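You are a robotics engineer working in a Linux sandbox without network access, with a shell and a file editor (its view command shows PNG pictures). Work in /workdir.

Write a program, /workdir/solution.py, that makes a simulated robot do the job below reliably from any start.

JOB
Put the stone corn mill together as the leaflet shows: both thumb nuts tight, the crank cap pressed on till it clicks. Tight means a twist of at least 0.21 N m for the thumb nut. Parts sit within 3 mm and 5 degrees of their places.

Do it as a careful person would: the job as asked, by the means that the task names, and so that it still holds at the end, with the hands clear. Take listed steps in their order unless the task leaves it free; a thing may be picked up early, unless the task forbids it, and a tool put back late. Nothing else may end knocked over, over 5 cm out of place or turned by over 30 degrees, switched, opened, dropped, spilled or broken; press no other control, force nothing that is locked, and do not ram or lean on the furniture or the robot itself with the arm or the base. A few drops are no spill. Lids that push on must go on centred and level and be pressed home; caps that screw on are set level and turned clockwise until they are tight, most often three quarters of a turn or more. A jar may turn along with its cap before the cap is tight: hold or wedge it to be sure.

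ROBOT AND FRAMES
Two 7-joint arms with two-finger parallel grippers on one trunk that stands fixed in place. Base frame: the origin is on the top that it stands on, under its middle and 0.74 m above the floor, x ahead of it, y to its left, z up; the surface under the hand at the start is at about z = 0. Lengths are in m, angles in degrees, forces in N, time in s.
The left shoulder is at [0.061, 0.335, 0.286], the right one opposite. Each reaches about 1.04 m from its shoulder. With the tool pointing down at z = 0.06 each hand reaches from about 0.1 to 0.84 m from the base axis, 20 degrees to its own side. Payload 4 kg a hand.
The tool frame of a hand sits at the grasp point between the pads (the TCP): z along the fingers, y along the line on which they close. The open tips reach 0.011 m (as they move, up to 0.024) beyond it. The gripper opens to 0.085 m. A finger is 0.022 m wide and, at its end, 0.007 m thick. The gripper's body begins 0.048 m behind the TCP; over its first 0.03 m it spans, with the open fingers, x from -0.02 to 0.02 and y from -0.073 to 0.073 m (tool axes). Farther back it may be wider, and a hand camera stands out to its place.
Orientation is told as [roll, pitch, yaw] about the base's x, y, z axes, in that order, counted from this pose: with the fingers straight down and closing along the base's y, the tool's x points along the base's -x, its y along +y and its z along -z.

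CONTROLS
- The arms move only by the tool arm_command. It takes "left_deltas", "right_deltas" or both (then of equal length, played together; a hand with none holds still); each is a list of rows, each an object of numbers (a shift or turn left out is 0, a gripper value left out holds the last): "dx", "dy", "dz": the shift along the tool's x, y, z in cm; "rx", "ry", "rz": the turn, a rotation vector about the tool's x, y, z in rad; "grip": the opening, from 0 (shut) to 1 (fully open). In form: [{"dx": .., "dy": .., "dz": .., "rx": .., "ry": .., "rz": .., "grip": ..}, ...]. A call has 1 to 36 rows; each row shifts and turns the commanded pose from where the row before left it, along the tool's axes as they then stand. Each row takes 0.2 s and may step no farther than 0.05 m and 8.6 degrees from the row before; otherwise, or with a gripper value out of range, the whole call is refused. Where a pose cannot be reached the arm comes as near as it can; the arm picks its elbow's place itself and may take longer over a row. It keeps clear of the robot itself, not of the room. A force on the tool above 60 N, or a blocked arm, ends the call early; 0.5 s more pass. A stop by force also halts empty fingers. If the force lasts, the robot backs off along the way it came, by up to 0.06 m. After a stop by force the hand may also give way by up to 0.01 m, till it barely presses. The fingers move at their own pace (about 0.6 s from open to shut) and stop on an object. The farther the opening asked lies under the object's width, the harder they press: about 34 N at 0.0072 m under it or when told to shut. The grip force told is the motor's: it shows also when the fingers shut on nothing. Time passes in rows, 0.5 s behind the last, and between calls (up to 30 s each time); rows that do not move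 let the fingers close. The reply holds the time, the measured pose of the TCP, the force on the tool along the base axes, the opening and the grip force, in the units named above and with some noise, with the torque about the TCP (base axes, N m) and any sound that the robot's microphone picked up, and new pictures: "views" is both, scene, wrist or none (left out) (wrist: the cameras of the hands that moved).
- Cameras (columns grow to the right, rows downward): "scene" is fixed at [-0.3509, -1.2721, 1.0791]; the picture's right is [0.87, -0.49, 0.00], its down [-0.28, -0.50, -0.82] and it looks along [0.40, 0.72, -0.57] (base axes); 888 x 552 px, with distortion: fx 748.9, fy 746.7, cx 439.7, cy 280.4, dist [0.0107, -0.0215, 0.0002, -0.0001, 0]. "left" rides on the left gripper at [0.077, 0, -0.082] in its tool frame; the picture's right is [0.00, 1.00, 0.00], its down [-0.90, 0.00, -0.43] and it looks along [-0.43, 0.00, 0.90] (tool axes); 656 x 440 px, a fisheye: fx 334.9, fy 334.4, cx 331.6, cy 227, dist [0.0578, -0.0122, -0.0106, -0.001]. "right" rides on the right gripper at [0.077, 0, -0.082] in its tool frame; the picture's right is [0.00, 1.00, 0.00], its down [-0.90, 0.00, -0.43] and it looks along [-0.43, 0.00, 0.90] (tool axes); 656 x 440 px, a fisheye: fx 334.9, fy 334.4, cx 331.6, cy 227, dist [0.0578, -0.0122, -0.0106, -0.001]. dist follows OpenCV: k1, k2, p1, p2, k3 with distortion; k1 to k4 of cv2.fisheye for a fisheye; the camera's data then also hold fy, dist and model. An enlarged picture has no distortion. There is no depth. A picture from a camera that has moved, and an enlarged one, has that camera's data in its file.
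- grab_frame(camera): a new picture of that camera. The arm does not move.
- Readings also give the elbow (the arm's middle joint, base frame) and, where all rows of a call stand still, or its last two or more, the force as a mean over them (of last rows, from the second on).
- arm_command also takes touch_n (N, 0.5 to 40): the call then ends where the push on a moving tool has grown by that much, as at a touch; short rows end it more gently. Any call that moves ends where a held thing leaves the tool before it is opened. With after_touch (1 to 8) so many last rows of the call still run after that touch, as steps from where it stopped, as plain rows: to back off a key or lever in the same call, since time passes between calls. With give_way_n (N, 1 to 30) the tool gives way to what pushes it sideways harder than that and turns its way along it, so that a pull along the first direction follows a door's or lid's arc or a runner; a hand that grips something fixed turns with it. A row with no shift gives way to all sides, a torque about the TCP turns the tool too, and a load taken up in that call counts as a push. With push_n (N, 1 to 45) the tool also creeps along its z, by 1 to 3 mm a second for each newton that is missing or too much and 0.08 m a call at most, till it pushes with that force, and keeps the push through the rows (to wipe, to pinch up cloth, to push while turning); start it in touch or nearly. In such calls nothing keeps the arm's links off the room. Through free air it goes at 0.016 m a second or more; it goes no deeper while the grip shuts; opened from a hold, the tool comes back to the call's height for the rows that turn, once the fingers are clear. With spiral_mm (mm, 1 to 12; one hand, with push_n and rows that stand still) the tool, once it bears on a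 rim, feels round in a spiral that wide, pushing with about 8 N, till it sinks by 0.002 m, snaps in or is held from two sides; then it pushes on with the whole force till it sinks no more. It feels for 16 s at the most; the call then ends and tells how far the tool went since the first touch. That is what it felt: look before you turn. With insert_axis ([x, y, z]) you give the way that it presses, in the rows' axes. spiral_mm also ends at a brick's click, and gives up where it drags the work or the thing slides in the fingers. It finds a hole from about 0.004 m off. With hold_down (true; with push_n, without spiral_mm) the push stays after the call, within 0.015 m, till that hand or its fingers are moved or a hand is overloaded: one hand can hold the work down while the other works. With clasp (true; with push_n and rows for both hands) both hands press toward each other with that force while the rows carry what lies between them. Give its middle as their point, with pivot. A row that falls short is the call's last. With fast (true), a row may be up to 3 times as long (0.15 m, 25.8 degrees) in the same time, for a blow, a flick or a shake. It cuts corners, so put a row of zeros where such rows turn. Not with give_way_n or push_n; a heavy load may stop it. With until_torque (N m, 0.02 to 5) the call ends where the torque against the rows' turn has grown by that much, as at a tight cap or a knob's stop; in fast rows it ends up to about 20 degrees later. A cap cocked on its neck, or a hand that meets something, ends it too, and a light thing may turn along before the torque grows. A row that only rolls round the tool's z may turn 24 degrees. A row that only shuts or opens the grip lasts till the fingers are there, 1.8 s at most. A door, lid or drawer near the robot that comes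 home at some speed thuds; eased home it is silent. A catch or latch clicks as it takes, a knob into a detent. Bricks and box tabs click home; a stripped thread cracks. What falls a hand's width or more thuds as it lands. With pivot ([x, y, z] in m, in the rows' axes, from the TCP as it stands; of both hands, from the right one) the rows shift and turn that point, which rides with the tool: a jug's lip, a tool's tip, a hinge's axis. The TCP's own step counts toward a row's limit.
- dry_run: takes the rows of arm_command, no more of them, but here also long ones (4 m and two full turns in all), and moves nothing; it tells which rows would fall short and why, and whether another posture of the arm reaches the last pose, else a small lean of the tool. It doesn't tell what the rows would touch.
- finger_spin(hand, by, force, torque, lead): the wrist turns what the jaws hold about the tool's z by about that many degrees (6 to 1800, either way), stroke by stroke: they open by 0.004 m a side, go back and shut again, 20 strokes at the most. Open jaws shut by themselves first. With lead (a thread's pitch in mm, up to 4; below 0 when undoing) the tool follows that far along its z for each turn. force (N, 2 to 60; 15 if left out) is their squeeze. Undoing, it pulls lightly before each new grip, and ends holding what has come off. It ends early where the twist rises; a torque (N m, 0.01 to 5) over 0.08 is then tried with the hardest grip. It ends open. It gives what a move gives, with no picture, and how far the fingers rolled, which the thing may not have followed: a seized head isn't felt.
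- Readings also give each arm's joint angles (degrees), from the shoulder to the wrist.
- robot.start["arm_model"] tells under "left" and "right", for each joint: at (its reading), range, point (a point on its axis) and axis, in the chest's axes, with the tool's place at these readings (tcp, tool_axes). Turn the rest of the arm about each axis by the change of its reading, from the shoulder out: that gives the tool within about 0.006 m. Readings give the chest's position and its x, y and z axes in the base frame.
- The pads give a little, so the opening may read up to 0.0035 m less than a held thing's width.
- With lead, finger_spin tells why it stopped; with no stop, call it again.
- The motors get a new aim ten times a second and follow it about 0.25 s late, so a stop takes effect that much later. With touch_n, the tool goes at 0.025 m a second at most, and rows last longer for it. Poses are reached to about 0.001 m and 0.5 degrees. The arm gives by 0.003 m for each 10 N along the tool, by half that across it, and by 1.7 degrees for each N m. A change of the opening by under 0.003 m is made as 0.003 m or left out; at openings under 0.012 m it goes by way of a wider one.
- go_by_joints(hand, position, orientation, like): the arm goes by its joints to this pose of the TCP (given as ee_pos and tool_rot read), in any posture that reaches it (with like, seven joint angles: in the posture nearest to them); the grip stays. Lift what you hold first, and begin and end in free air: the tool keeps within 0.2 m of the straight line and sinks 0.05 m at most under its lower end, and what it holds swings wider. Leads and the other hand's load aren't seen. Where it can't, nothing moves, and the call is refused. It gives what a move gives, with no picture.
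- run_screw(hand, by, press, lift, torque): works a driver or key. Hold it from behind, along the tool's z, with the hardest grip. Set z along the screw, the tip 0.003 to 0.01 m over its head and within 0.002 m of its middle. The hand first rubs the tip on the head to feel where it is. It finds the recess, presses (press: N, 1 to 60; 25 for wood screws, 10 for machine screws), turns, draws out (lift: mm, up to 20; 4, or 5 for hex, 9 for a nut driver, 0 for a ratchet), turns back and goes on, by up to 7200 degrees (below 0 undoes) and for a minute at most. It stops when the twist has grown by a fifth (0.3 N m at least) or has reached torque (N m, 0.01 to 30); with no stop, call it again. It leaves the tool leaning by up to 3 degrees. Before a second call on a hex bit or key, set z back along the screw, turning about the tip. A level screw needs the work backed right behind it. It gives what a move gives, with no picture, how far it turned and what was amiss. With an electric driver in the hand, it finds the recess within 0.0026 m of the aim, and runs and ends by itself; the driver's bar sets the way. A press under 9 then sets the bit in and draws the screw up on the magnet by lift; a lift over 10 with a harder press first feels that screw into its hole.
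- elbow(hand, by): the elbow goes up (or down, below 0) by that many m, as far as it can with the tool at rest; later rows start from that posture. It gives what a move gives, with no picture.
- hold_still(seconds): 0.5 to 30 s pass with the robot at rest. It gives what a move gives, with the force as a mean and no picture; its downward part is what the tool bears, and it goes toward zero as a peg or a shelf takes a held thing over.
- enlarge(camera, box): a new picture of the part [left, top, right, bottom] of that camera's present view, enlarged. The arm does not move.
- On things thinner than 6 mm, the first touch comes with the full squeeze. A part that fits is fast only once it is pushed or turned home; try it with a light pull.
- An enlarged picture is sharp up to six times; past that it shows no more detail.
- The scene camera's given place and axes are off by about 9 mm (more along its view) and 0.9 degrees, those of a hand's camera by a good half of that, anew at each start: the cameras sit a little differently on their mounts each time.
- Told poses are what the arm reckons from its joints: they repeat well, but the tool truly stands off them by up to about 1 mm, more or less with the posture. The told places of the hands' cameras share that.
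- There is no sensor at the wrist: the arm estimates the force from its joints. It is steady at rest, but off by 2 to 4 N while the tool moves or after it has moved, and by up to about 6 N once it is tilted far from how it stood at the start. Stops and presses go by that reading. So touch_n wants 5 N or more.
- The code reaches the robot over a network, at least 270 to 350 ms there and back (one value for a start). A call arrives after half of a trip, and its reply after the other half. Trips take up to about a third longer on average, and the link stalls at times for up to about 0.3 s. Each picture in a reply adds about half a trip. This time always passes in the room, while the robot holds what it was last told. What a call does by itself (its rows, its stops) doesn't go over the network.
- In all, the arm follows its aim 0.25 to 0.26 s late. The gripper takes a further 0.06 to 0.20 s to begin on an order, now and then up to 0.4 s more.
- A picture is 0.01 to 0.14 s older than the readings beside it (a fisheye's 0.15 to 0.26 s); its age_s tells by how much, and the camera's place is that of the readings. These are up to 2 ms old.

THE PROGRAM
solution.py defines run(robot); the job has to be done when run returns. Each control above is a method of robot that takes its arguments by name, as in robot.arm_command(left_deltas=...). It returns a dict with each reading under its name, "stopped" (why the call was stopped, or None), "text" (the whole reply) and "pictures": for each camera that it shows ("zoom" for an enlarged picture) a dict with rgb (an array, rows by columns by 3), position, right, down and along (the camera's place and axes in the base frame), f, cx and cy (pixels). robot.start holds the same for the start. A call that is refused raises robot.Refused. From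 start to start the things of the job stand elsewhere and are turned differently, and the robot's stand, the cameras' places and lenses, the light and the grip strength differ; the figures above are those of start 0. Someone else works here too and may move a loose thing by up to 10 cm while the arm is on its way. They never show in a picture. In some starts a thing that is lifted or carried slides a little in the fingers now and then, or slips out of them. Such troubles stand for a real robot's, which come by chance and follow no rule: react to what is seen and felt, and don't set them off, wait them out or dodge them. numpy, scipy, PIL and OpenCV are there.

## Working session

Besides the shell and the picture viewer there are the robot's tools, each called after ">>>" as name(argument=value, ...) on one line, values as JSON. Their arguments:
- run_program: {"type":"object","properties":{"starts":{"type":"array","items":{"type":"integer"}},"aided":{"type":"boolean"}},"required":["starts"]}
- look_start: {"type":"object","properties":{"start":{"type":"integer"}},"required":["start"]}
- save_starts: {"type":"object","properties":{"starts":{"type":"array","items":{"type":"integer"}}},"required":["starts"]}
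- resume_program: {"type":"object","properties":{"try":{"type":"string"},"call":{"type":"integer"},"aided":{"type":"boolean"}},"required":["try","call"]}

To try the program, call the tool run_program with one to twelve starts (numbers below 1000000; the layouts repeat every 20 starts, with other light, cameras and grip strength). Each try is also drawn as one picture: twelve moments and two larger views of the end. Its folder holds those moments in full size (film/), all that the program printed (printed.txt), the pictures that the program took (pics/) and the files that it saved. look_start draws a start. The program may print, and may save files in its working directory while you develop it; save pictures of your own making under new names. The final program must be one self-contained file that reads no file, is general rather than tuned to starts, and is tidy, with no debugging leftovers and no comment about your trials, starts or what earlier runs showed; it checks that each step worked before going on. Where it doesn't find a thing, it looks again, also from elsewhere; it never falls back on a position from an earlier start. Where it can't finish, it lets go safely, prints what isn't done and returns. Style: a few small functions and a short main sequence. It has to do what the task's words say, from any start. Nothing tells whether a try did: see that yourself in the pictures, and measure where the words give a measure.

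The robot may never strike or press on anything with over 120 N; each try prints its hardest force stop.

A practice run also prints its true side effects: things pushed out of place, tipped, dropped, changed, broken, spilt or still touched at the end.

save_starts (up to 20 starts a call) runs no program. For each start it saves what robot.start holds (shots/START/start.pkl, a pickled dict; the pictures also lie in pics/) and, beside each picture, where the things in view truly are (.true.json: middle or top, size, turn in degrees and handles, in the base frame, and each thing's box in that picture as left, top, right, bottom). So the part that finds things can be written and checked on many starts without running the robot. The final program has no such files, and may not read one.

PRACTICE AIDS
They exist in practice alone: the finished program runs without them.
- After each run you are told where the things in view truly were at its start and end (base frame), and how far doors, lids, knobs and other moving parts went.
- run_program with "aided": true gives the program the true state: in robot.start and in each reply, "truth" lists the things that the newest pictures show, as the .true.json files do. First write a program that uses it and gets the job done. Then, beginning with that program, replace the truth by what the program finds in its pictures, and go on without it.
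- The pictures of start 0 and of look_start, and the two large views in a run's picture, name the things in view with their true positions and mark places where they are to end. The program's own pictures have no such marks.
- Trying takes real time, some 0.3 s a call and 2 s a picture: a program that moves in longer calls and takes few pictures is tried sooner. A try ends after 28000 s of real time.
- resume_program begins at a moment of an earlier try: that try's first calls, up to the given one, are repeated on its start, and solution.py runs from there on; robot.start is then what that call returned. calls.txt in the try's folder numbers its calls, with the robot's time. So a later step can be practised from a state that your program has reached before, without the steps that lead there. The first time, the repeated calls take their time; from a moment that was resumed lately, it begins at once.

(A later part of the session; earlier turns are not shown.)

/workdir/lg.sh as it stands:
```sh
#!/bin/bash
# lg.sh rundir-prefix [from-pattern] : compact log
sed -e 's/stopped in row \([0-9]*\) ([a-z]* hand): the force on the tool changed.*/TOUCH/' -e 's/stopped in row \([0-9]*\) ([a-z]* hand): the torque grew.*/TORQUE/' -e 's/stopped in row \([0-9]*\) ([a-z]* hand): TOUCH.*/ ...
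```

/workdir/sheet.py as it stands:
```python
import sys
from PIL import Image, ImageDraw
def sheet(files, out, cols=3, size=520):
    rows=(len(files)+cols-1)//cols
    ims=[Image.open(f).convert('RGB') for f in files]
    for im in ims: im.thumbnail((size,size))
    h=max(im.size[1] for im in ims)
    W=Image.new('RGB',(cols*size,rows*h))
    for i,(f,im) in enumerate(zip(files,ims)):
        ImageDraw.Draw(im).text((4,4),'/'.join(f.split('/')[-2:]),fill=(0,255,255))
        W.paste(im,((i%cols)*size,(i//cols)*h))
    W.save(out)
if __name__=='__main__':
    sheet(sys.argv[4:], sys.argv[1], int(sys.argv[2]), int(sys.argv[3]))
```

>>> run_program(starts=[100,101,102,103,104,105,106,107,108,109,110,111], aided=true)

```text
start 100: the program ran to its end; ended at 988 s after 317 calls; force stops 0; side effects: ml lower is still touched; picture: runs/020_start100/film.png
truly, at the start (base frame, m): masa pan middle [0.52, 0.31, 0.027], turned -158.0 degrees; mill spindle middle [0.482, 0.125, 0.097], turned -90.0 degrees; lower millstone middle [0.277, 0.275, 0.029], turned -90.0 degrees; upper millstone middle [0.277, 0.14, 0.03], turned -90.0 degrees; feed worm middle [0.503, -0.019, 0.041], turned 131.0 degrees; spacer sleeve middle [0.376, -0.242, 0.03], turned -102.0 degrees; spacer sleeve middle [0.223, -0.338, 0.03], turned 103.0 degrees; mill hopper middle [0.462, -0.302, 0.035], turned -90.0 degrees; mill crank middle [0.332, -0.297, 0.034], turned -90.0 degrees; thumb nut middle [0.281, -0.338, 0.021], turned 169.0 degrees; thumb nut middle [0.311, -0.396, 0.021], turned 57.0 degrees; crank cap middle [0.25, -0.087, 0.02], turned -166.0 degrees; mill foot middle [0.372, -0.04, 0.078], turned -90.0 degrees; white parts board middle [0.372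, -0.04, 0.024], turned -90.0 degrees; mill leaflet middle [0.663, -0.078, 0.133], turned -88.0 degrees
truly, at the end (base frame, m): masa pan middle [0.372, -0.042, 0.045], turned 125.0 degrees; mill spindle middle [0.372, -0.04, 0.115], turned -99.0 degrees; lower millstone middle [0.098, 0.002, 0.019], turned -79.0 degrees; upper millstone middle [0.277, 0.14, 0.03], turned -90.0 degrees; feed worm middle [0.503, -0.019, 0.041], turned 131.0 degrees; spacer sleeve middle [0.376, -0.242, 0.03], turned -102.0 degrees; spacer sleeve middle [0.223, -0.338, 0.03], turned 103.0 degrees; mill hopper middle [0.462, -0.302, 0.035], turned -90.0 degrees; mill crank middle [0.332, -0.297, 0.034], turned -90.0 degrees; thumb nut middle [0.281, -0.338, 0.021], turned 169.0 degrees; thumb nut middle [0.311, -0.396, 0.021], turned 57.0 degrees; crank cap middle [0.25, -0.087, 0.02], turned -166.0 degrees; red salsa jar middle [0.252, -0.535, 0.036], turned -100.0 degrees; green salsa jar middle [0.272, -0.625, 0.036], turned -98.0 degrees; masa flour box middle [0.292, -0.73, 0.038], turned -7.0 degrees
the part slipped out of the fingers
the lower stone is not where it was
the lower stone is not where it was
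the lower stone is not where it was
the lower stone is not where it was
gave up on the lower stone
not fitted: lower stone, upper stone, worm, sleeve, sleeve, hopper, thumb nut, thumb nut, crank, cap

start 101: the program ran to its end; ended at 1111 s after 410 calls; force stops 0; side effects: none; picture: runs/020_start101/film.png
truly, at the start (base frame, m): masa pan middle [0.42, 0.276, 0.027], turned -126.0 degrees; mill spindle middle [0.432, 0.075, 0.097], turned -90.0 degrees; lower millstone middle [0.227, 0.225, 0.029], turned -90.0 degrees; upper millstone middle [0.227, 0.09, 0.03], turned -90.0 degrees; feed worm middle [0.475, -0.173, 0.041], turned 57.0 degrees; spacer sleeve middle [0.323, -0.343, 0.03], turned -155.0 degrees; spacer sleeve middle [0.173, -0.242, 0.03], turned -36.0 degrees; mill hopper middle [0.412, -0.352, 0.035], turned -90.0 degrees; mill crank middle [0.282, -0.347, 0.034], turned -90.0 degrees; thumb nut middle [0.214, -0.254, 0.021], turned -92.0 degrees; thumb nut middle [0.324, -0.409, 0.021], turned -74.0 degrees; crank cap middle [0.208, 0.007, 0.02], turned -153.0 degrees; mill leaflet middle [0.613, -0.081, 0.133], turned -90.0 degrees; mill foot middle [0.322, -0.09, 0.078], turned -90.0 degrees; white parts board middle [0.322, -0.09, 0.024], turned -90.0 degrees
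truly, at the end (base frame, m): masa pan middle [0.323, -0.091, 0.045], turned -170.0 degrees; mill spindle middle [0.322, -0.089, 0.115], turned -89.0 degrees; lower millstone middle [0.323, -0.089, 0.083], turned -66.0 degrees; upper millstone middle [0.323, -0.09, 0.104], turned 45.0 degrees; feed worm middle [0.323, -0.089, 0.129], turned 87.0 degrees; spacer sleeve middle [0.322, -0.185, 0.104], turned -126.0 degrees; spacer sleeve middle [0.322, 0.007, 0.104], turned -51.0 degrees; mill hopper middle [0.322, -0.09, 0.145], turned 90.0 degrees; mill crank middle [0.279, -0.09, 0.193], turned -179.0 degrees; thumb nut middle [0.322, 0.006, 0.136], turned -155.0 degrees; thumb nut middle [0.322, -0.186, 0.136], turned -19.0 degrees; crank cap middle [0.322, -0.089, 0.197], turned 176.0 degrees; red salsa jar middle [0.202, -0.585, 0.036], turned -100.0 degrees; green salsa jar middle [0.222, -0.675, 0.036], turned -98.0 degrees; masa flour box middle [0.242, -0.78, 0.038], turned -7.0 degrees
the mill is assembled

start 102: the program ran to its end; ended at 1102 s after 430 calls; force stops 0; side effects: none; picture: runs/020_start102/film.png
truly, at the start (base frame, m): masa pan middle [0.469, 0.311, 0.027], turned -137.0 degrees; mill spindle middle [0.482, 0.125, 0.097], turned -90.0 degrees; lower millstone middle [0.278, 0.312, 0.029], turned -173.0 degrees; upper millstone middle [0.277, 0.14, 0.03], turned -90.0 degrees; feed worm middle [0.372, -0.199, 0.041], turned -10.0 degrees; spacer sleeve middle [0.291, -0.309, 0.03], turned 37.0 degrees; spacer sleeve middle [0.453, -0.262, 0.03], turned -4.0 degrees; mill hopper middle [0.493, -0.357, 0.035], turned 0.0 degrees; mill crank middle [0.262, -0.382, 0.034], turned -149.0 degrees; thumb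 nut middle [0.254, -0.05, 0.021], turned -77.0 degrees; thumb nut middle [0.267, -0.161, 0.021], turned 177.0 degrees; crank cap middle [0.223, -0.138, 0.02], turned 92.0 degrees; mill foot middle [0.372, -0.04, 0.078], turned -90.0 degrees; white parts board middle [0.372, -0.04, 0.024], turned -90.0 degrees; mill leaflet middle [0.676, -0.061, 0.133], turned -89.0 degrees
truly, at the end (base frame, m): masa pan middle [0.372, -0.04, 0.045], turned 178.0 degrees; mill spindle middle [0.373, -0.04, 0.115], turned -99.0 degrees; lower millstone middle [0.373, -0.04, 0.083], turned -158.0 degrees; upper millstone middle [0.374, -0.04, 0.104], turned -75.0 degrees; feed worm middle [0.373, -0.04, 0.129], turned 5.0 degrees; spacer sleeve middle [0.372, -0.136, 0.104], turned 66.0 degrees; spacer sleeve middle [0.372, 0.056, 0.104], turned 85.0 degrees; mill hopper middle [0.372, -0.04, 0.145], turned 90.0 degrees; mill crank middle [0.331, -0.035, 0.194], turned 171.0 degrees; thumb nut middle [0.372, 0.056, 0.136], turned -20.0 degrees; thumb nut middle [0.372, -0.136, 0.136], turned 162.0 degrees; crank cap middle [0.373, -0.041, 0.197], turned 120.0 degrees; red salsa jar middle [0.252, -0.535, 0.036], turned -100.0 degrees; green salsa jar middle [0.272, -0.625, 0.036], turned -98.0 degrees; masa flour box middle [0.292, -0.73, 0.038], turned -7.0 degrees
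the mill is assembled

start 103: the program ran to its end; ended at 1156 s after 461 calls; force stops 0; side effects: none; picture: runs/020_start103/film.png
truly, at the start (base frame, m): masa pan middle [0.389, 0.376, 0.027], turned -82.0 degrees; mill spindle middle [0.432, 0.175, 0.097], turned -90.0 degrees; lower millstone middle [0.196, 0.322, 0.029], turned -62.0 degrees; upper millstone middle [0.227, 0.19, 0.03], turned -90.0 degrees; feed worm middle [0.324, 0.187, 0.041], turned 70.0 degrees; spacer sleeve middle [0.182, 0.049, 0.03], turned -7.0 degrees; spacer sleeve middle [0.191, -0.102, 0.03], turned 103.0 degrees; mill hopper middle [0.412, -0.252, 0.035], turned -90.0 degrees; mill crank middle [0.238, -0.259, 0.034], turned -170.0 degrees; thumb nut middle [0.292, -0.355, 0.021], turned -92.0 degrees; thumb nut middle [0.215, -0.357, 0.021], turned 82.0 degrees; crank cap middle [0.207, -0.002, 0.02], turned -109.0 degrees; mill foot middle [0.322, 0.01, 0.078], turned -90.0 degrees; mill leaflet middle [0.612, -0.078, 0.133], turned -87.0 degrees; white parts board middle [0.322, 0.01, 0.024], turned -90.0 degrees
truly, at the end (base frame, m): masa pan middle [0.322, 0.01, 0.045], turned -145.0 degrees; mill spindle middle [0.322, 0.01, 0.115], turned -89.0 degrees; lower millstone middle [0.323, 0.01, 0.083], turned -7.0 degrees; upper millstone middle [0.324, 0.01, 0.104], turned -60.0 degrees; feed worm middle [0.322, 0.01, 0.129], turned 69.0 degrees; spacer sleeve middle [0.321, -0.086, 0.104], turned -13.0 degrees; spacer sleeve middle [0.321, 0.106, 0.104], turned 133.0 degrees; mill hopper middle [0.322, 0.011, 0.145], turned -90.0 degrees; mill crank middle [0.279, 0.01, 0.193], turned -179.0 degrees; thumb nut middle [0.322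, -0.086, 0.136], turned -41.0 degrees; thumb nut middle [0.322, 0.106, 0.136], turned -5.0 degrees; crank cap middle [0.322, 0.01, 0.197], turned -49.0 degrees; red salsa jar middle [0.202, -0.485, 0.036], turned -100.0 degrees; green salsa jar middle [0.222, -0.575, 0.036], turned -98.0 degrees; masa flour box middle [0.242, -0.68, 0.038], turned -7.0 degrees
the part slipped out of the fingers
the part slipped out of the fingers
the mill is assembled

start 104: the program ran to its end; ended at 1028 s after 389 calls; force stops 0; side effects: none; picture: runs/020_start104/film.png
truly, at the start (base frame, m): masa pan middle [0.453, 0.285, 0.027], turned -179.0 degrees; mill spindle middle [0.482, 0.125, 0.097], turned -90.0 degrees; lower millstone middle [0.286, 0.294, 0.029], turned -104.0 degrees; upper millstone middle [0.277, 0.14, 0.03], turned -90.0 degrees; feed worm middle [0.526, 0.019, 0.041], turned 92.0 degrees; spacer sleeve middle [0.255, -0.026, 0.03], turned -94.0 degrees; spacer sleeve middle [0.246, -0.121, 0.03], turned -138.0 degrees; mill hopper middle [0.492, -0.346, 0.035], turned -91.0 degrees; mill crank middle [0.34, -0.395, 0.034], turned -45.0 degrees; thumb nut middle [0.297, -0.295, 0.021], turned -52.0 degrees; thumb nut middle [0.39, -0.305, 0.021], turned -71.0 degrees; crank cap middle [0.321, -0.227, 0.02], turned 2.0 degrees; mill foot middle [0.372, -0.04, 0.078], turned -90.0 degrees; white parts board middle [0.372, -0.04, 0.024], turned -90.0 degrees; mill leaflet middle [0.671, 0.082, 0.133], turned -90.0 degrees
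truly, at the end (base frame, m): masa pan middle [0.372, -0.041, 0.045], turned 136.0 degrees; mill spindle middle [0.372, -0.04, 0.115], turned -91.0 degrees; lower millstone middle [0.373, -0.04, 0.083], turned -90.0 degrees; upper millstone middle [0.372, -0.04, 0.104], turned -75.0 degrees; feed worm middle [0.373, -0.04, 0.129], turned 114.0 degrees; spacer sleeve middle [0.373, 0.056, 0.104], turned -109.0 degrees; spacer sleeve middle [0.372, -0.136, 0.104], turned -125.0 degrees; mill hopper middle [0.372, -0.039, 0.145], turned -90.0 degrees; mill crank middle [0.329, -0.039, 0.193], turned 179.0 degrees; thumb nut middle [0.372, -0.136, 0.136], turned -32.0 degrees; thumb nut middle [0.372, 0.056, 0.136], turned -33.0 degrees; crank cap middle [0.372, -0.04, 0.197], turned 32.0 degrees; red salsa jar middle [0.252, -0.535, 0.036], turned -100.0 degrees; green salsa jar middle [0.272, -0.625, 0.036], turned -98.0 degrees; masa flour box middle [0.292, -0.73, 0.038], turned -7.0 degrees; mill leaflet middle [0.671, 0.082, 0.133], turned -90.0 degrees
the mill is assembled

start 105: the program ran to its end; ended at 1009 s after 386 calls; force stops 0; side effects: none; picture: runs/020_start105/film.png
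truly, at the start (base frame, m): masa pan middle [0.509, 0.295, 0.027], turned 109.0 degrees; mill spindle middle [0.482, 0.125, 0.097], turned -90.0 degrees; lower millstone middle [0.269, 0.309, 0.029], turned 14.0 degrees; upper millstone middle [0.277, 0.14, 0.03], turned -90.0 degrees; feed worm middle [0.51, -0.022, 0.041], turned 129.0 degrees; spacer sleeve middle [0.251, -0.407, 0.03], turned 176.0 degrees; spacer sleeve middle [0.232, -0.236, 0.03], turned -15.0 degrees; mill hopper middle [0.485, -0.366, 0.035], turned -151.0 degrees; mill crank middle [0.332, -0.297, 0.034], turned -90.0 degrees; thumb nut middle [0.276, -0.329, 0.021], turned -138.0 degrees; thumb nut middle [0.31, -0.391, 0.021], turned -16.0 degrees; crank cap middle [0.257, 0.03, 0.02], turned -41.0 degrees; mill foot middle [0.372, -0.04, 0.078], turned -90.0 degrees; white parts board middle [0.372, -0.04, 0.024], turned -90.0 degrees; mill leaflet middle [0.662, -0.04, 0.133], turned -90.0 degrees; red salsa jar middle [0.252, -0.535, 0.036], turned -100.0 degrees
truly, at the end (base frame, m): masa pan middle [0.372, -0.041, 0.045], turned 34.0 degrees; mill spindle middle [0.373, -0.04, 0.115], turned -89.0 degrees; lower millstone middle [0.373, -0.04, 0.083], turned 35.0 degrees; upper millstone middle [0.374, -0.039, 0.104], turned -75.0 degrees; feed worm middle [0.373, -0.039, 0.129], turned 129.0 degrees; spacer sleeve middle [0.372, -0.135, 0.104], turned 147.0 degrees; spacer sleeve middle [0.372, 0.056, 0.104], turned 0.0 degrees; mill hopper middle [0.372, -0.04, 0.145], turned -90.0 degrees; mill crank middle [0.33, -0.04, 0.193], turned -179.0 degrees; thumb nut middle [0.372, -0.136, 0.136], turned -137.0 degrees; thumb nut middle [0.372, 0.056, 0.136], turned -6.0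 degrees; crank cap middle [0.373, -0.04, 0.197], turned -87.0 degrees; red salsa jar middle [0.252, -0.535, 0.036], turned -100.0 degrees; green salsa jar middle [0.272, -0.625, 0.036], turned -98.0 degrees; masa flour box middle [0.292, -0.73, 0.038], turned -7.0 degrees
the mill is assembled

start 106: the program ran to its end; ended at 1045 s after 403 calls; force stops 0; side effects: none; picture: runs/020_start106/film.png
truly, at the start (base frame, m): masa pan middle [0.479, 0.313, 0.027], turned 127.0 degrees; mill spindle middle [0.482, 0.125, 0.097], turned -90.0 degrees; lower millstone middle [0.266, 0.302, 0.029], turned -147.0 degrees; upper millstone middle [0.277, 0.14, 0.03], turned -90.0 degrees; feed worm middle [0.492, -0.142, 0.041], turned -8.0 degrees; spacer sleeve middle [0.277, -0.308, 0.03], turned 138.0 degrees; spacer sleeve middle [0.311, -0.257, 0.03], turned -19.0 degrees; mill hopper middle [0.462, -0.302, 0.035], turned -90.0 degrees; mill crank middle [0.236, -0.123, 0.034], turned -72.0 degrees; thumb nut middle [0.346, -0.343, 0.021], turned -106.0 degrees; thumb nut middle [0.267, -0.378, 0.021], turned -90.0 degrees; crank cap middle [0.229, -0.338, 0.02], turned -74.0 degrees; mill foot middle [0.372, -0.04, 0.078], turned -90.0 degrees; mill leaflet middle [0.664, -0.027, 0.133], turned -87.0 degrees; white parts board middle [0.372, -0.04, 0.024], turned -90.0 degrees
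truly, at the end (base frame, m): masa pan middle [0.372, -0.04, 0.045], turned 82.0 degrees; mill spindle middle [0.372, -0.04, 0.115], turned -91.0 degrees; lower millstone middle [0.373, -0.04, 0.083], turned -133.0 degrees; upper millstone middle [0.372, -0.041, 0.104], turned -75.0 degrees; feed worm middle [0.373, -0.04, 0.129], turned 21.0 degrees; spacer sleeve middle [0.372, 0.056, 0.104], turned 64.0 degrees; spacer sleeve middle [0.372, -0.136, 0.104], turned -3.0 degrees; mill hopper middle [0.372, -0.039, 0.145], turned -90.0 degrees; mill crank middle [0.329, -0.039, 0.193], turned 179.0 degrees; thumb nut middle [0.372, 0.056, 0.136], turned -69.0 degrees; thumb nut middle [0.372, -0.136, 0.136], turned 36.0 degrees; crank cap middle [0.372, -0.04, 0.197], turned -69.0 degrees; red salsa jar middle [0.252, -0.535, 0.036], turned -100.0 degrees; green salsa jar middle [0.272, -0.625, 0.036], turned -98.0 degrees; masa flour box middle [0.292, -0.73, 0.038], turned -7.0 degrees
the part slipped out of the fingers
the mill is assembled

start 107: the program ran to its end; ended at 834 s after 284 calls; force stops 0; side effects: none; picture: runs/020_start107/film.png
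truly, at the start (base frame, m): masa pan middle [0.442, 0.255, 0.027], turned -90.0 degrees; mill spindle middle [0.482, 0.125, 0.097], turned -90.0 degrees; lower millstone middle [0.227, 0.318, 0.029], turned -26.0 degrees; upper millstone middle [0.248, 0.178, 0.03], turned -84.0 degrees; feed worm middle [0.526, -0.008, 0.041], turned -65.0 degrees; spacer sleeve middle [0.353, 0.122, 0.03], turned -28.0 degrees; spacer sleeve middle [0.227, -0.026, 0.03], turned -51.0 degrees; mill hopper middle [0.45, -0.405, 0.035], turned -85.0 degrees; mill crank middle [0.404, -0.249, 0.034], turned 13.0 degrees; thumb nut middle [0.289, -0.279, 0.021], turned 162.0 degrees; thumb nut middle [0.223, -0.356, 0.021], turned 2.0 degrees; crank cap middle [0.27, -0.36, 0.02], turned 52.0 degrees; mill foot middle [0.372, -0.04, 0.078], turned -90.0 degrees; mill leaflet middle [0.665, -0.046, 0.133], turned -93.0 degrees; white parts board middle [0.372, -0.04, 0.024], turned -90.0 degrees
truly, at the end (base frame, m): masa pan middle [0.372, -0.041, 0.045], turned -120.0 degrees; mill spindle middle [0.373, -0.04, 0.115], turned -89.0 degrees; lower millstone middle [0.373, -0.04, 0.083], turned -7.0 degrees; upper millstone middle [0.372, -0.039, 0.104], turned 81.0 degrees; feed worm middle [0.561, -0.013, 0.028], turned -78.0 degrees; spacer sleeve middle [0.353, 0.122, 0.03], turned -28.0 degrees; spacer sleeve middle [0.227, -0.026, 0.03], turned -51.0 degrees; mill hopper middle [0.45, -0.405, 0.035], turned -85.0 degrees; mill crank middle [0.404, -0.249, 0.034], turned 13.0 degrees; thumb nut middle [0.289, -0.279, 0.021], turned 162.0 degrees; thumb nut middle [0.223, -0.356, 0.021], turned 2.0 degrees; crank cap middle [0.27, -0.36, 0.02], turned 51.0 degrees;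 red salsa jar middle [0.252, -0.535, 0.036], turned -100.0 degrees; green salsa jar middle [0.272, -0.625, 0.036], turned -98.0 degrees; masa flour box middle [0.292, -0.73, 0.038], turned -7.0 degrees
the part slipped out of the fingers
the worm is not where it was
the worm is not where it was
the worm is not where it was
the worm is not where it was
gave up on the worm
not fitted: worm, sleeve, sleeve, hopper, thumb nut, thumb nut, crank, cap

start 108: the program ran to its end; ended at 1091 s after 409 calls; force stops 0; side effects: none; picture: runs/020_start108/film.png
truly, at the start (base frame, m): masa pan middle [0.381, 0.248, 0.027], turned -85.0 degrees; mill spindle middle [0.432, 0.075, 0.097], turned -90.0 degrees; lower millstone middle [0.21, 0.271, 0.029], turned -108.0 degrees; upper millstone middle [0.179, 0.028, 0.03], turned -174.0 degrees; feed worm middle [0.432, -0.162, 0.041], turned -30.0 degrees; spacer sleeve middle [0.186, -0.09, 0.03], turned -15.0 degrees; spacer sleeve middle [0.256, -0.36, 0.03], turned -43.0 degrees; mill hopper middle [0.412, -0.352, 0.035], turned -90.0 degrees; mill crank middle [0.274, -0.445, 0.034], turned 147.0 degrees; thumb nut middle [0.319, -0.313, 0.021], turned 99.0 degrees; thumb nut middle [0.178, -0.414, 0.021], turned 47.0 degrees; crank cap middle [0.203, -0.236, 0.02], turned -118.0 degrees; mill leaflet middle [0.617, -0.121, 0.133], turned -91.0 degrees; mill foot middle [0.322, -0.09, 0.078], turned -90.0 degrees; white parts board middle [0.322, -0.09, 0.024], turned -90.0 degrees; red salsa jar middle [0.202, -0.585, 0.036], turned -100.0 degrees
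truly, at the end (base frame, m): masa pan middle [0.322, -0.09, 0.045], turned -131.0 degrees; mill spindle middle [0.322, -0.09, 0.115], turned -86.0 degrees; lower millstone middle [0.323, -0.09, 0.083], turned -76.0 degrees; upper millstone middle [0.323, -0.09, 0.104], turned -160.0 degrees; feed worm middle [0.323, -0.09, 0.129], turned 1.0 degrees; spacer sleeve middle [0.323, 0.006, 0.104], turned -16.0 degrees; spacer sleeve middle [0.322, -0.186, 0.104], turned -87.0 degrees; mill hopper middle [0.323, -0.09, 0.145], turned 90.0 degrees; mill crank middle [0.279, -0.094, 0.193], turned -176.0 degrees; thumb nut middle [0.322, 0.006, 0.136], turned 135.0 degrees; thumb nut middle [0.322, -0.186, 0.136], turned 22.0 degrees; crank cap middle [0.322, -0.091, 0.197], turned -57.0 degrees; red salsa jar middle [0.202, -0.585, 0.036], turned -100.0 degrees; green salsa jar middle [0.222, -0.675, 0.036], turned -98.0 degrees; masa flour box middle [0.242, -0.78, 0.038], turned -7.0 degrees
the lower stone is not in the fingers
the mill is assembled

start 109: the program ran to its end; ended at 1082 s after 397 calls; force stops 0; side effects: none; picture: runs/020_start109/film.png
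truly, at the start (base frame, m): masa pan middle [0.48, 0.314, 0.027], turned 27.0 degrees; mill spindle middle [0.482, 0.125, 0.097], turned -90.0 degrees; lower millstone middle [0.225, 0.31, 0.029], turned -35.0 degrees; upper millstone middle [0.277, 0.14, 0.03], turned -90.0 degrees; feed worm middle [0.492, 0.027, 0.041], turned -87.0 degrees; spacer sleeve middle [0.247, -0.062, 0.03], turned 0.0 degrees; spacer sleeve middle [0.277, -0.261, 0.03], turned -63.0 degrees; mill hopper middle [0.462, -0.302, 0.035], turned -90.0 degrees; mill crank middle [0.333, -0.315, 0.034], turned -4.0 degrees; thumb nut middle [0.267, -0.187, 0.021], turned 16.0 degrees; thumb nut middle [0.302, -0.375, 0.021], turned 38.0 degrees; crank cap middle [0.247, -0.002, 0.02], turned -61.0 degrees; mill leaflet middle [0.659, -0.039, 0.133], turned -91.0 degrees; mill foot middle [0.372, -0.04, 0.078], turned -90.0 degrees; white parts board middle [0.372, -0.04, 0.024], turned -90.0 degrees; red salsa jar middle [0.252, -0.535, 0.036], turned -100.0 degrees
truly, at the end (base frame, m): masa pan middle [0.373, -0.041, 0.045], turned -18.0 degrees; mill spindle middle [0.372, -0.04, 0.115], turned -92.0 degrees; lower millstone middle [0.373, -0.04, 0.083], turned -7.0 degrees; upper millstone middle [0.373, -0.039, 0.104], turned -75.0 degrees; feed worm middle [0.373, -0.04, 0.129], turned -103.0 degrees; spacer sleeve middle [0.373, 0.056, 0.104], turned -17.0 degrees; spacer sleeve middle [0.372, -0.135, 0.104], turned 43.0 degrees; mill hopper middle [0.372, -0.039, 0.145], turned -90.0 degrees; mill crank middle [0.33, -0.038, 0.193], turned 178.0 degrees; thumb nut middle [0.372, 0.056, 0.136], turned 70.0 degrees; thumb nut middle [0.372, -0.136, 0.136], turned 2.0 degrees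; crank cap middle [0.373, -0.04, 0.197], turned 164.0 degrees; red salsa jar middle [0.252, -0.535, 0.036], turned -100.0 degrees; green salsa jar middle [0.272, -0.625, 0.036], turned -98.0 degrees; masa flour box middle [0.292, -0.73, 0.038], turned -7.0 degrees
the mill is assembled

start 110: the program ran to its end; ended at 1243 s after 463 calls; force stops 0; side effects: none; picture: runs/020_start110/film.png
truly, at the start (base frame, m): masa pan middle [0.442, 0.255, 0.027], turned -90.0 degrees; mill spindle middle [0.482, 0.125, 0.097], turned -90.0 degrees; lower millstone middle [0.277, 0.275, 0.029], turned -90.0 degrees; upper millstone middle [0.277, 0.14, 0.03], turned -90.0 degrees; feed worm middle [0.53, 0.079, 0.041], turned -169.0 degrees; spacer sleeve middle [0.32, -0.199, 0.03], turned 177.0 degrees; spacer sleeve middle [0.23, -0.318, 0.03], turned 147.0 degrees; mill hopper middle [0.459, -0.334, 0.035], turned 79.0 degrees; mill crank middle [0.303, -0.29, 0.034], turned -90.0 degrees; thumb nut middle [0.251, -0.119, 0.021], turned 10.0 degrees; thumb nut middle [0.226, -0.187, 0.021], turned 90.0 degrees; crank cap middle [0.253, 0.026, 0.02], turned 15.0 degrees; mill foot middle [0.372, -0.04, 0.078], turned -90.0 degrees; white parts board middle [0.372, -0.04, 0.024], turned -90.0 degrees; mill leaflet middle [0.667, 0.008, 0.133], turned -87.0 degrees
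truly, at the end (base frame, m): masa pan middle [0.372, -0.041, 0.045], turned -121.0 degrees; mill spindle middle [0.372, -0.04, 0.115], turned -89.0 degrees; lower millstone middle [0.373, -0.04, 0.083], turned -75.0 degrees; upper millstone middle [0.373, -0.04, 0.104], turned -75.0 degrees; feed worm middle [0.373, -0.04, 0.129], turned 175.0 degrees; spacer sleeve middle [0.373, -0.136, 0.104], turned 132.0 degrees; spacer sleeve middle [0.372, 0.056, 0.104], turned -47.0 degrees; mill hopper middle [0.372, -0.04, 0.145], turned 90.0 degrees; mill crank middle [0.33, -0.041, 0.193], turned -179.0 degrees; thumb nut middle [0.372, 0.056, 0.136], turned 2.0 degrees; thumb nut middle [0.372, -0.136, 0.136], turned 61.0 degrees; crank cap middle [0.372, -0.04, 0.197], turned -29.0 degrees; red salsa jar middle [0.252, -0.535, 0.036], turned -100.0 degrees; green salsa jar middle [0.272, -0.625, 0.036], turned -98.0 degrees; masa flour box middle [0.292, -0.73, 0.038], turned -7.0 degrees
the part slipped out of the fingers
the part slipped out of the fingers
the part slipped out of the fingers
the mill is assembled

start 111: the program ran to its end; ended at 1083 s after 413 calls; force stops 0; side effects: none; picture: runs/020_start111/film.png
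truly, at the start (base frame, m): masa pan middle [0.442, 0.305, 0.027], turned -90.0 degrees; mill spindle middle [0.482, 0.175, 0.097], turned -90.0 degrees; lower millstone middle [0.25, 0.352, 0.029], turned 145.0 degrees; upper millstone middle [0.277, 0.19, 0.03], turned -90.0 degrees; feed worm middle [0.525, 0.202, 0.041], turned 5.0 degrees; spacer sleeve middle [0.293, -0.284, 0.03], turned 116.0 degrees; spacer sleeve middle [0.226, -0.075, 0.03], turned -38.0 degrees; mill hopper middle [0.462, -0.252, 0.035], turned -90.0 degrees; mill crank middle [0.322, -0.181, 0.034], turned 26.0 degrees; thumb nut middle [0.31, -0.332, 0.021], turned -30.0 degrees; thumb nut middle [0.247, -0.281, 0.021], turned 170.0 degrees; crank cap middle [0.228, -0.185, 0.02], turned 91.0 degrees; mill foot middle [0.372, 0.01, 0.078], turned -90.0 degrees; white parts board middle [0.372, 0.01, 0.024], turned -90.0 degrees; mill leaflet middle [0.653, 0.016, 0.133], turned -91.0 degrees
truly, at the end (base frame, m): masa pan middle [0.373, 0.01, 0.045], turned -135.0 degrees; mill spindle middle [0.373, 0.01, 0.115], turned -89.0 degrees; lower millstone middle [0.373, 0.01, 0.083], turned 160.0 degrees; upper millstone middle [0.373, 0.009, 0.104], turned -75.0 degrees; feed worm middle [0.373, 0.01, 0.129], turned -34.0 degrees; spacer sleeve middle [0.372, -0.086, 0.104], turned 157.0 degrees; spacer sleeve middle [0.372, 0.106, 0.104], turned -8.0 degrees; mill hopper middle [0.372, 0.01, 0.145], turned -90.0 degrees; mill crank middle [0.33, 0.009, 0.193], turned -179.0 degrees; thumb nut middle [0.372, -0.086, 0.136], turned -11.0 degrees; thumb nut middle [0.372, 0.106, 0.136], turned 167.0 degrees; crank cap middle [0.373, 0.009, 0.197], turned 108.0 degrees; red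 salsa jar middle [0.252, -0.485, 0.036], turned -100.0 degrees; green salsa jar middle [0.272, -0.575, 0.036], turned -98.0 degrees; masa flour box middle [0.292, -0.68, 0.038], turned -7.0 degrees; mill foot middle [0.372, 0.01, 0.078], turned -90.0 degrees
the mill is assembled
```

```bash
cd /workdir; for s in 100 103 106 107 110; do echo == $s; W=135 ./lg.sh 020_start$s | grep -B3 -A2 "PRINT the part slipped" | grep -v "^--\|=====" ; done; W=135 ./lg.sh 020_start108 | grep -B6 -A2 "PRINT the lower"
```

```text
== 100
#89 t223 l {'grip': 0.0} p[283.2,280.9,61.6] d[0.2,-0.1,0.2] F[-1,-2,3] w25.8 ey0.40  
#90 t225 l  p[283.0,281.4,81.3] d[-0.0,0.5,-0.2] F[-1,0,-2] w25.8 ey0.40  
#91 t229 l  p[359.8,31.2,278.3] d[-19.0,63.6,-0.3] F[-1,0,2] w0.0 ey0.32 stopped in row 17 (left hand): the held thing left the tool; t
PRINT the part slipped out of the fingers
NOW lower millstone [0.091,0.003,0.032] yaw -99.0 tilt 143
NOW upper millstone [0.277,0.14,0.03] yaw -90.0 tilt 0
== 103
#194 t461 r {'grip': 0.0} p[361.1,-289.0,42.0] d[0.1,0.2,0.3] F[-1,1,0] w27.5 ey-0.33  
#195 t463 r  p[361.5,-288.8,61.9] d[0.5,0.3,0.1] F[-1,1,0] w27.5 ey-0.34  
#196 t467 r  p[345.0,-125.7,259.1] d[22.6,-231.6,55.1] F[0,1,0] w0.0 ey-0.32 stopped in row 14 (right hand): the held thing left the to
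PRINT the part slipped out of the fingers
NOW thumb nut [0.292,-0.355,0.021] yaw -92.0 tilt 0
NOW thumb nut [0.351,-0.162,0.021] yaw 30.0 tilt 0
#309 t776 r {'grip': 0.0} p[360.8,-349.6,42.1] d[-0.1,-0.0,0.2] F[0,3,0] w27.5 ey-0.35  
#310 t777 r  p[361.1,-349.5,61.9] d[0.3,0.1,-0.0] F[0,1,-1] w27.5 ey-0.34  
#311 t780 r  p[345.9,-244.4,204.2] d[24.2,-158.2,0.1] F[0,0,-1] w0.0 ey-0.33 stopped in row 11 (right hand): the held thing left the to
PRINT the part slipped out of the fingers
NOW thumb nut [0.352,-0.281,0.021] yaw -89.0 tilt 0
NOW thumb nut [0.322,0.106,0.136] yaw -5.0 tilt 0
== 106
#355 t950 r {'grip': 0.0} p[235.9,-339.7,41.3] d[0.1,-0.1,-0.0] F[1,0,0] w21.6 ey-0.36  
#356 t952 r  p[235.7,-339.7,60.6] d[-0.1,-0.1,-0.7] F[0,-1,-3] w21.6 ey-0.36  
#357 t955 r  p[368.4,-367.3,53.4] d[-3.4,0.1,0.1] F[0,0,-3] w0.0 ey-0.44 stopped in row 12 (right hand): the held thing left the tool; 
PRINT the part slipped out of the fingers
NOW crank cap [0.325,-0.353,0.02] yaw -129.0 tilt 0
== 107
#120 t304 r {'grip': 0.0} p[525.6,-8.5,73.2] d[-0.1,-0.4,0.2] F[0,0,2] w22.7 ey-0.19  
#121 t306 r  p[525.6,-8.1,93.3] d[-0.1,0.1,0.2] F[-2,0,-2] w22.7 ey-0.19  
#122 t307 r  p[524.9,-7.9,192.3] d[152.1,32.4,-97.9] F[0,-2,2] w0.0 ey-0.20 stopped in row 4 (right hand): the held thing left the tool
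PRINT the part slipped out of the fingers
NOW feed worm [0.561,-0.013,0.028] yaw -78.0 tilt 51
== 110
#60 t164 l {'grip': 0.0} p[442.3,255.6,36.9] d[0.3,0.5,0.3] F[-1,2,4] w51.2 ey0.33  
#61 t166 l  p[441.9,255.4,56.5] d[-0.2,0.1,-0.2] F[1,4,-2] w51.2 ey0.33  
#62 t168 l  p[442.2,255.4,228.5] d[70.1,295.5,107.6] F[-1,0,1] w0.0 ey0.35 stopped in row 6 (left hand): the held thing left the tool; 
PRINT the part slipped out of the fingers
NOW masa pan [0.442,0.255,0.027] yaw -91.0 tilt 0
#118 t310 l {'grip': 0.0} p[283.2,280.6,62.0] d[0.0,-0.3,0.5] F[-1,-1,1] w26.0 ey0.39  
#119 t312 l  p[283.7,281.0,81.8] d[0.5,0.2,0.1] F[0,0,-5] w26.0 ey0.39  
#120 t313 l  p[283.9,281.1,174.2] d[-94.5,314.1,-104.8] F[0,0,0] w0.0 ey0.38 stopped in row 4 (left hand): the held thing left the tool
PRINT the part slipped out of the fingers
NOW lower millstone [0.278,0.275,0.029] yaw -90.0 tilt 0
NOW upper millstone [0.277,0.14,0.03] yaw -90.0 tilt 0
#314 t854 l {'touch_n': 10} p[225.5,-186.5,41.8] d[-0.4,0.7,0.0] F[0,2,1] w39.2 ey0.08  
#315 t855 l {'grip': 0.0} p[225.8,-186.8,42.1] d[0.0,0.1,0.3] F[-1,2,0] w27.6 ey0.08  
#316 t857 l  p[225.8,-186.7,62.6] d[0.0,0.2,0.7] F[0,1,-1] w0.0 ey0.09 stopped in row 4 (left hand): the held thing left the tool; the 
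PRINT the part slipped out of the fingers
NOW thumb nut [0.372,0.056,0.136] yaw 2.0 tilt 0
NOW thumb nut [0.225,-0.188,0.021] yaw 95.0 tilt 0
#85 t225 l {'grip': 37.5} p[399.3,275.0,339.4] d[-0.4,0.1,-0.5] F[1,0,1] w37.6 ey0.42  
#86 t229 l  p[219.5,274.1,106.4] d[-0.7,-0.1,0.5] F[1,0,2] w37.6 ey0.41  
    (o087) [true-seen [0.0,-0.2,0.0] tilt 0 yaw -108 seen 0]    locate 0.87 [-2.01,-0.79] 0.02
#88 t230 l  p[218.2,273.4,106.5] d[-0.0,-0.0,0.1] F[1,-2,1] w37.6 ey0.40  
#89 t233 l {'touch_n': 10} p[217.6,273.7,61.0] d[-0.6,0.3,-0.4] F[1,0,1] w37.6 ey0.40  
#90 t235 l {'grip': 0.0} p[217.7,273.7,61.1] d[-0.3,0.2,-0.1] F[1,0,1] w0.0 ey0.40  
PRINT the lower stone is not in the fingers
NOW lower millstone [0.217,0.207,0.029] yaw -106.0 tilt 0
NOW upper millstone [0.179,0.028,0.03] yaw -174.0 tilt 0
```

```bash
cd /workdir && for s in 102 108; do echo == $s; W=150 ./lg.sh 020_start$s "===== crank" | sed '/===== cap/q' | tail -n 26 | sed 's/ ey.*//'; done
```

```text
== 102
    (o383) [true-seen [-0.7,0.8,0.5] tilt 0 yaw 135 seen 135]    in hand 0.52 [1.01,0.17,0.62] [-0.03,1.0,-0.46]
#384 t1013 r  p[316.5,-328.6,61.0] d[-0.9,-0.1,-0.4] F[1,2,-2] w25.6
#385 t1015 r {'touch_n': 7} p[316.7,-328.3,54.5] d[-0.4,0.2,5.0] F[2,1,0] w25.6
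    above -0.78
#386 t1017 r {'grip': 38.0} p[316.6,-328.3,54.4] d[-0.1,0.0,-0.1] F[2,1,0] w38.4
#387 t1018 r  p[316.7,-328.4,104.4] d[0.1,-0.1,0.0] F[2,1,-1] w38.4
#388 t1019 r {'grip': 36.0} p[316.7,-328.5,104.2] d[0.1,-0.2,-0.2] F[2,1,-1] w35.6
#389 t1022 r  p[370.9,-380.3,110.2] d[-0.3,-0.0,0.2] F[0,1,-1] w35.6
    (o390) [true-seen [-0.4,0.4,-0.0] tilt 0 yaw 134 seen 135]    locate 0.66 [-0.96,-0.28] -0.17
#391 t1024 r  p[370.9,-380.3,110.1] d[0.7,0.2,-0.1] F[-1,0,-1] w35.6
#392 t1028 r {'touch_n': 10} p[370.3,-380.1,37.3] d[0.1,0.4,-0.2] F[1,0,0] w35.6
#393 t1030 r {'grip': 0.0} p[370.4,-380.2,37.4] d[0.2,0.2,-0.0] F[1,0,0] w22.8
#394 t1031 r  p[370.5,-380.1,57.9] d[0.2,0.2,0.5] F[1,1,-3] w22.8
#395 t1037 r  p[373.9,-40.5,254.9] d[0.6,-0.7,0.5] F[1,0,-1] w22.8
    (o396) [true-seen [-1.1,0.4,0.9] tilt 0 yaw 180 seen 180]    in hand 0.54 [0.33,0.19,-0.28] [0.03,0.89,0.17]
#397 t1040 r  p[373.3,-71.0,255.8] d[-0.3,-1.0,1.3] F[1,0,-2] w22.8
    (o398) [true-seen [-1.2,0.3,0.5] tilt 1 yaw -96 seen -7]    locate 0.68 [2.34,-0.53] -6.78
#399 t1042 r  p[374.6,-39.0,227.6] d[0.5,1.1,-0.5] F[0,-1,-2] w22.8
#400 t1046 r {'touch_n': 7} p[374.5,-39.0,199.2] d[0.2,0.7,5.7] F[-1,0,0] w22.8
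    above 0.08
#401 t1047 r  p[373.7,-39.4,199.3] d[0.5,0.2,0.1] F[2,1,-1] w22.8
#402 t1048 r {'grip': 36.0} p[373.7,-39.4,199.2] d[0.3,0.1,-0.0] F[2,1,-1] w36.4
#403 t1050 r  p[372.7,-39.2,254.6] d[-1.0,0.2,0.4] F[0,1,-2] w36.4
    (o404) [true-seen [-0.0,5.4,0.9] tilt 4 yaw 172 seen 180]    seated 0.44 [1.73,0.33,0.38] [0.11,-0.06,-0.18]
    (o405) [true-seen [-0.1,2.2,1.0] tilt 4 yaw 172 seen 176]    seated 0.49 [1.66,0.29,0.32] [0.36,0.0,-4.52]
    ===== cap
== 108
    ===== crank
== state 358 after call 358
#359 t988 r {'grip': 36.0} p[323.2,-186.1,204.7] d[-0.2,0.2,0.9] F[0,-2,0] w36.0
#360 t993 r  p[308.1,-467.7,109.7] d[0.1,0.3,-0.3] F[1,-2,0] w36.0
    (o361) [true-seen [-0.6,0.4,-0.0] tilt 0 yaw 147 seen 146]    locate 0.61 [0.68,-0.18] 1.26
#362 t995 r  p[308.3,-467.7,109.9] d[-0.4,0.5,0.2] F[1,-1,0] w36.0
#363 t999 r {'touch_n': 10} p[308.5,-468.2,37.6] d[-0.2,-0.0,0.1] F[-1,-3,0] w36.0
#364 t1001 r {'grip': 0.0} p[308.7,-468.4,37.7] d[0.1,-0.2,0.2] F[0,-3,1] w22.8
#365 t1002 r  p[309.3,-469.1,57.7] d[0.7,-0.8,0.1] F[0,-2,-2] w22.8
#366 t1008 r  p[323.5,-89.7,253.8] d[-0.4,0.7,-0.9] F[0,-2,-1] w22.8
    (o367) [true-seen [-0.8,-0.3,-0.5] tilt 0 yaw -179 seen -180]    in hand 0.58 [0.52,-0.13,-0.64] [-0.0,0.34,-0.43]
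#368 t1011 r  p[324.2,-119.7,253.9] d[0.3,0.5,-0.4] F[1,-1,-4] w22.8
    (o369) [true-seen [-1.9,0.8,0.5] tilt 1 yaw -89 seen -2]    locate 0.72 [2.62,-0.42] -1.79
#370 t1014 r  p[324.4,-90.7,227.7] d[-0.3,0.3,-0.4] F[0,-2,-4] w22.8
#371 t1017 r {'touch_n': 7} p[324.7,-90.5,199.5] d[0.1,0.4,6.2] F[-1,-2,1] w22.8
    above 0.43
#372 t1018 r  p[323.5,-91.2,199.5] d[-0.0,-0.6,0.0] F[0,-1,0] w22.8
#373 t1020 r {'grip': 36.0} p[323.4,-91.2,199.4] d[-0.1,-0.4,-0.1] F[-1,-1,0] w36.0
#374 t1021 r  p[322.9,-90.5,254.4] d[-0.5,0.7,0.0] F[0,-1,0] w36.0
    (o375) [true-seen [-1.1,0.1,-0.4] tilt 4 yaw -179 seen -180]    seated 0.66 [1.32,-0.4,0.54] [-0.1,-0.2,0.4]
    (o376) [true-seen [-1.0,-0.1,-0.3] tilt 4 yaw -179 seen -180]    seated 0.68 [1.26,-0.19,0.54] [-0.08,-0.11,0.42]
    ===== cap
```

```bash
cd /workdir && for f in runs/0*/log.txt; do awk -v f=$f '/=====/{p=$2" "$3} /left the tool/{match($0,/row [0-9]+/); print substr(f,6,14), p, substr($0,RSTART,RLENGTH)} /in hand/{ if (match($0,/in hand [0-9.]+ \[[^]]*\]/)) { s=substr($0,RSTART,RLENGTH); n=split(s,a,/[][,]/); if (a[4]>3 || a[4]<-3) print substr(f,6,14), p, "SLID", s}}' $f; done; ls runs | wc -l; ls runs/020_start107/film | head -20
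```

```text
014_start41/lo thumb nut row 6
014_start41/lo thumb nut row 6
014_start41/lo thumb nut row 6
014_start43/lo thumb nut row 4
014_start43/lo thumb nut row 4
014_start43/lo thumb nut row 4
015_start41/lo spindle  SLID in hand 0.52 [1.25, -0.06, 3.15]
015_start41/lo lower stone row 9
015_start41/lo thumb nut row 3
015_start43/lo pan  row 7
015_start43/lo upper stone row 4
015_start43/lo thumb nut row 3
019_start34/lo spindle  SLID in hand 0.73 [-1.41, -0.13, 40.58]
019_start38/lo pan  SLID in hand 0.72 [-0.8, -0.12, 5.65]
019_start41/lo upper stone SLID in hand 0.89 [3.62, 0.1, 4.87]
019_start65/lo lower stone row 12
019_start65/lo upper stone SLID in hand 0.88 [3.61, -0.01, 4.42]
020_start100/l lower stone row 17
020_start101/l spindle  SLID in hand 0.74 [-0.8, -0.08, 40.73]
020_start101/l crank  SLID in hand 0.62 [-2.31, 0.08, 3.97]
020_start103/l lower stone SLID in hand 0.8 [2.53, 0.04, 3.79]
020_start103/l thumb nut row 14
020_start103/l thumb nut row 11
020_start106/l spindle  SLID in hand 0.76 [0.6, -0.16, 29.02]
020_start106/l cap  row 12
020_start107/l lower stone SLID in hand 0.8 [2.57, 0.08, 3.89]
020_start107/l worm  row 4
020_start110/l pan  row 6
020_start110/l spindle  SLID in hand 0.75 [-1.35, 0.06, 47.22]
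020_start110/l lower stone row 4
020_start110/l thumb nut row 4
020_start111/l spindle  SLID in hand 0.87 [-0.47, -0.22, 19.09]
58
00_0s.png
01_29s.png
02_69s.png
03_97s.png
04_156s.png
05_201s.png
06_284s.png
07_372s.png
08_460s.png
09_559s.png
10_759s.png
11_834s.png
```

View /workdir/runs/020_start107/film.png

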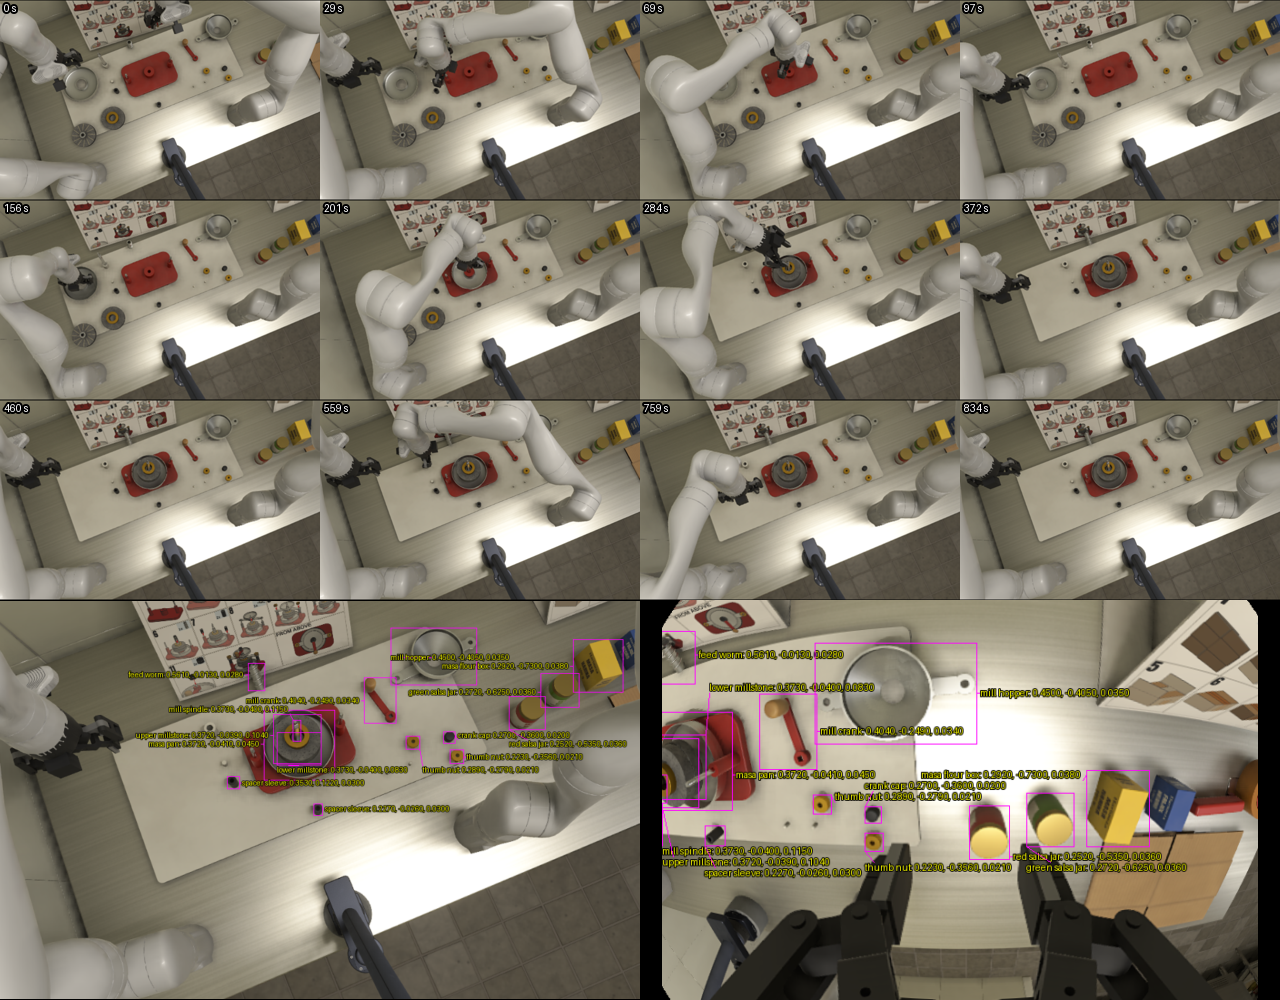

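```bash
cd /workdir && for s in 019_start34 020_start101 020_start106 020_start110 020_start111; do echo == $s; W=170 ./lg.sh $s "===== spindle" | sed '/===== lower/q' | grep "in hand\|above\|seated\|TOUCH" | sed 's/ ey[-0-9.]*//'; done
```

```text
== 019_start34
    (o077) [true-seen [2.1,-1.2,40.9] tilt 0 yaw -90 seen 0]    in hand 0.73 [-1.41,-0.13,40.58] [0.15,-0.78,-0.0]
    above -6.2
    (o082) [true-seen [0.7,-0.5,0.6] tilt 0 yaw -92 seen 1]    seated 0.69 [0.45,0.1,-0.14] [0.04,0.12,0.44]
== 020_start101
    (o078) [true-seen [0.6,1.3,40.2] tilt 0 yaw -89 seen 0]    in hand 0.74 [-0.8,-0.08,40.73] [0.08,-0.7,-0.02]
    above -5.14
    (o083) [true-seen [-0.1,-0.3,0.6] tilt 0 yaw -84 seen 0]    seated 0.73 [-0.06,0.33,-0.06] [0.09,-0.01,0.33]
== 020_start106
    (o078) [true-seen [-0.7,0.1,28.6] tilt 0 yaw -91 seen -0]    in hand 0.76 [0.6,-0.16,29.02] [-0.05,0.3,-0.03]
    above -6.42
    (o083) [true-seen [0.1,-0.2,0.4] tilt 0 yaw -92 seen 0]    seated 0.67 [0.21,-0.02,0.14] [-0.14,-0.2,0.13]
== 020_start110
    (o107) [true-seen [1.7,-0.6,46.9] tilt 0 yaw -90 seen 0]    in hand 0.75 [-1.35,0.06,47.22] [-0.01,-0.98,0.11]
    above -6.74
    (o112) [true-seen [0.2,-0.0,0.4] tilt 0 yaw -90 seen -0]    seated 0.64 [-0.05,-0.1,0.1] [-0.15,-0.12,-0.24]
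== 020_start111
    (o077) [true-seen [0.1,-0.2,1.4] tilt 0 yaw -86 seen 0]    in hand 0.87 [-0.47,-0.22,19.09] [-0.03,0.05,-0.31]
#79 t209 l {'touch_n': 7} p[373.2,9.5,178.3] d[0.4,-0.5,5.2] F[1,0,-1] w11.5 TOUCH
    above -1.18
    (o082) [true-seen [-0.5,-0.2,0.4] tilt 0 yaw -86 seen -0]    seated 0.76 [0.25,-0.18,0.08] [-0.08,-0.06,-0.35]
```

```bash
cd /workdir && python3 sheet.py v/s.png 4 400 runs/019_start34/o077.jpg runs/020_start106/o078.jpg runs/020_start111/o077.jpg runs/020_start102/$(cd runs/020_start102; grep -A25 "===== spindle" log.txt | grep "in hand" | head -1 | sed 's/.*(\(o[0-9]*\)).*/\1/').jpg
```

```text
(no output)
```

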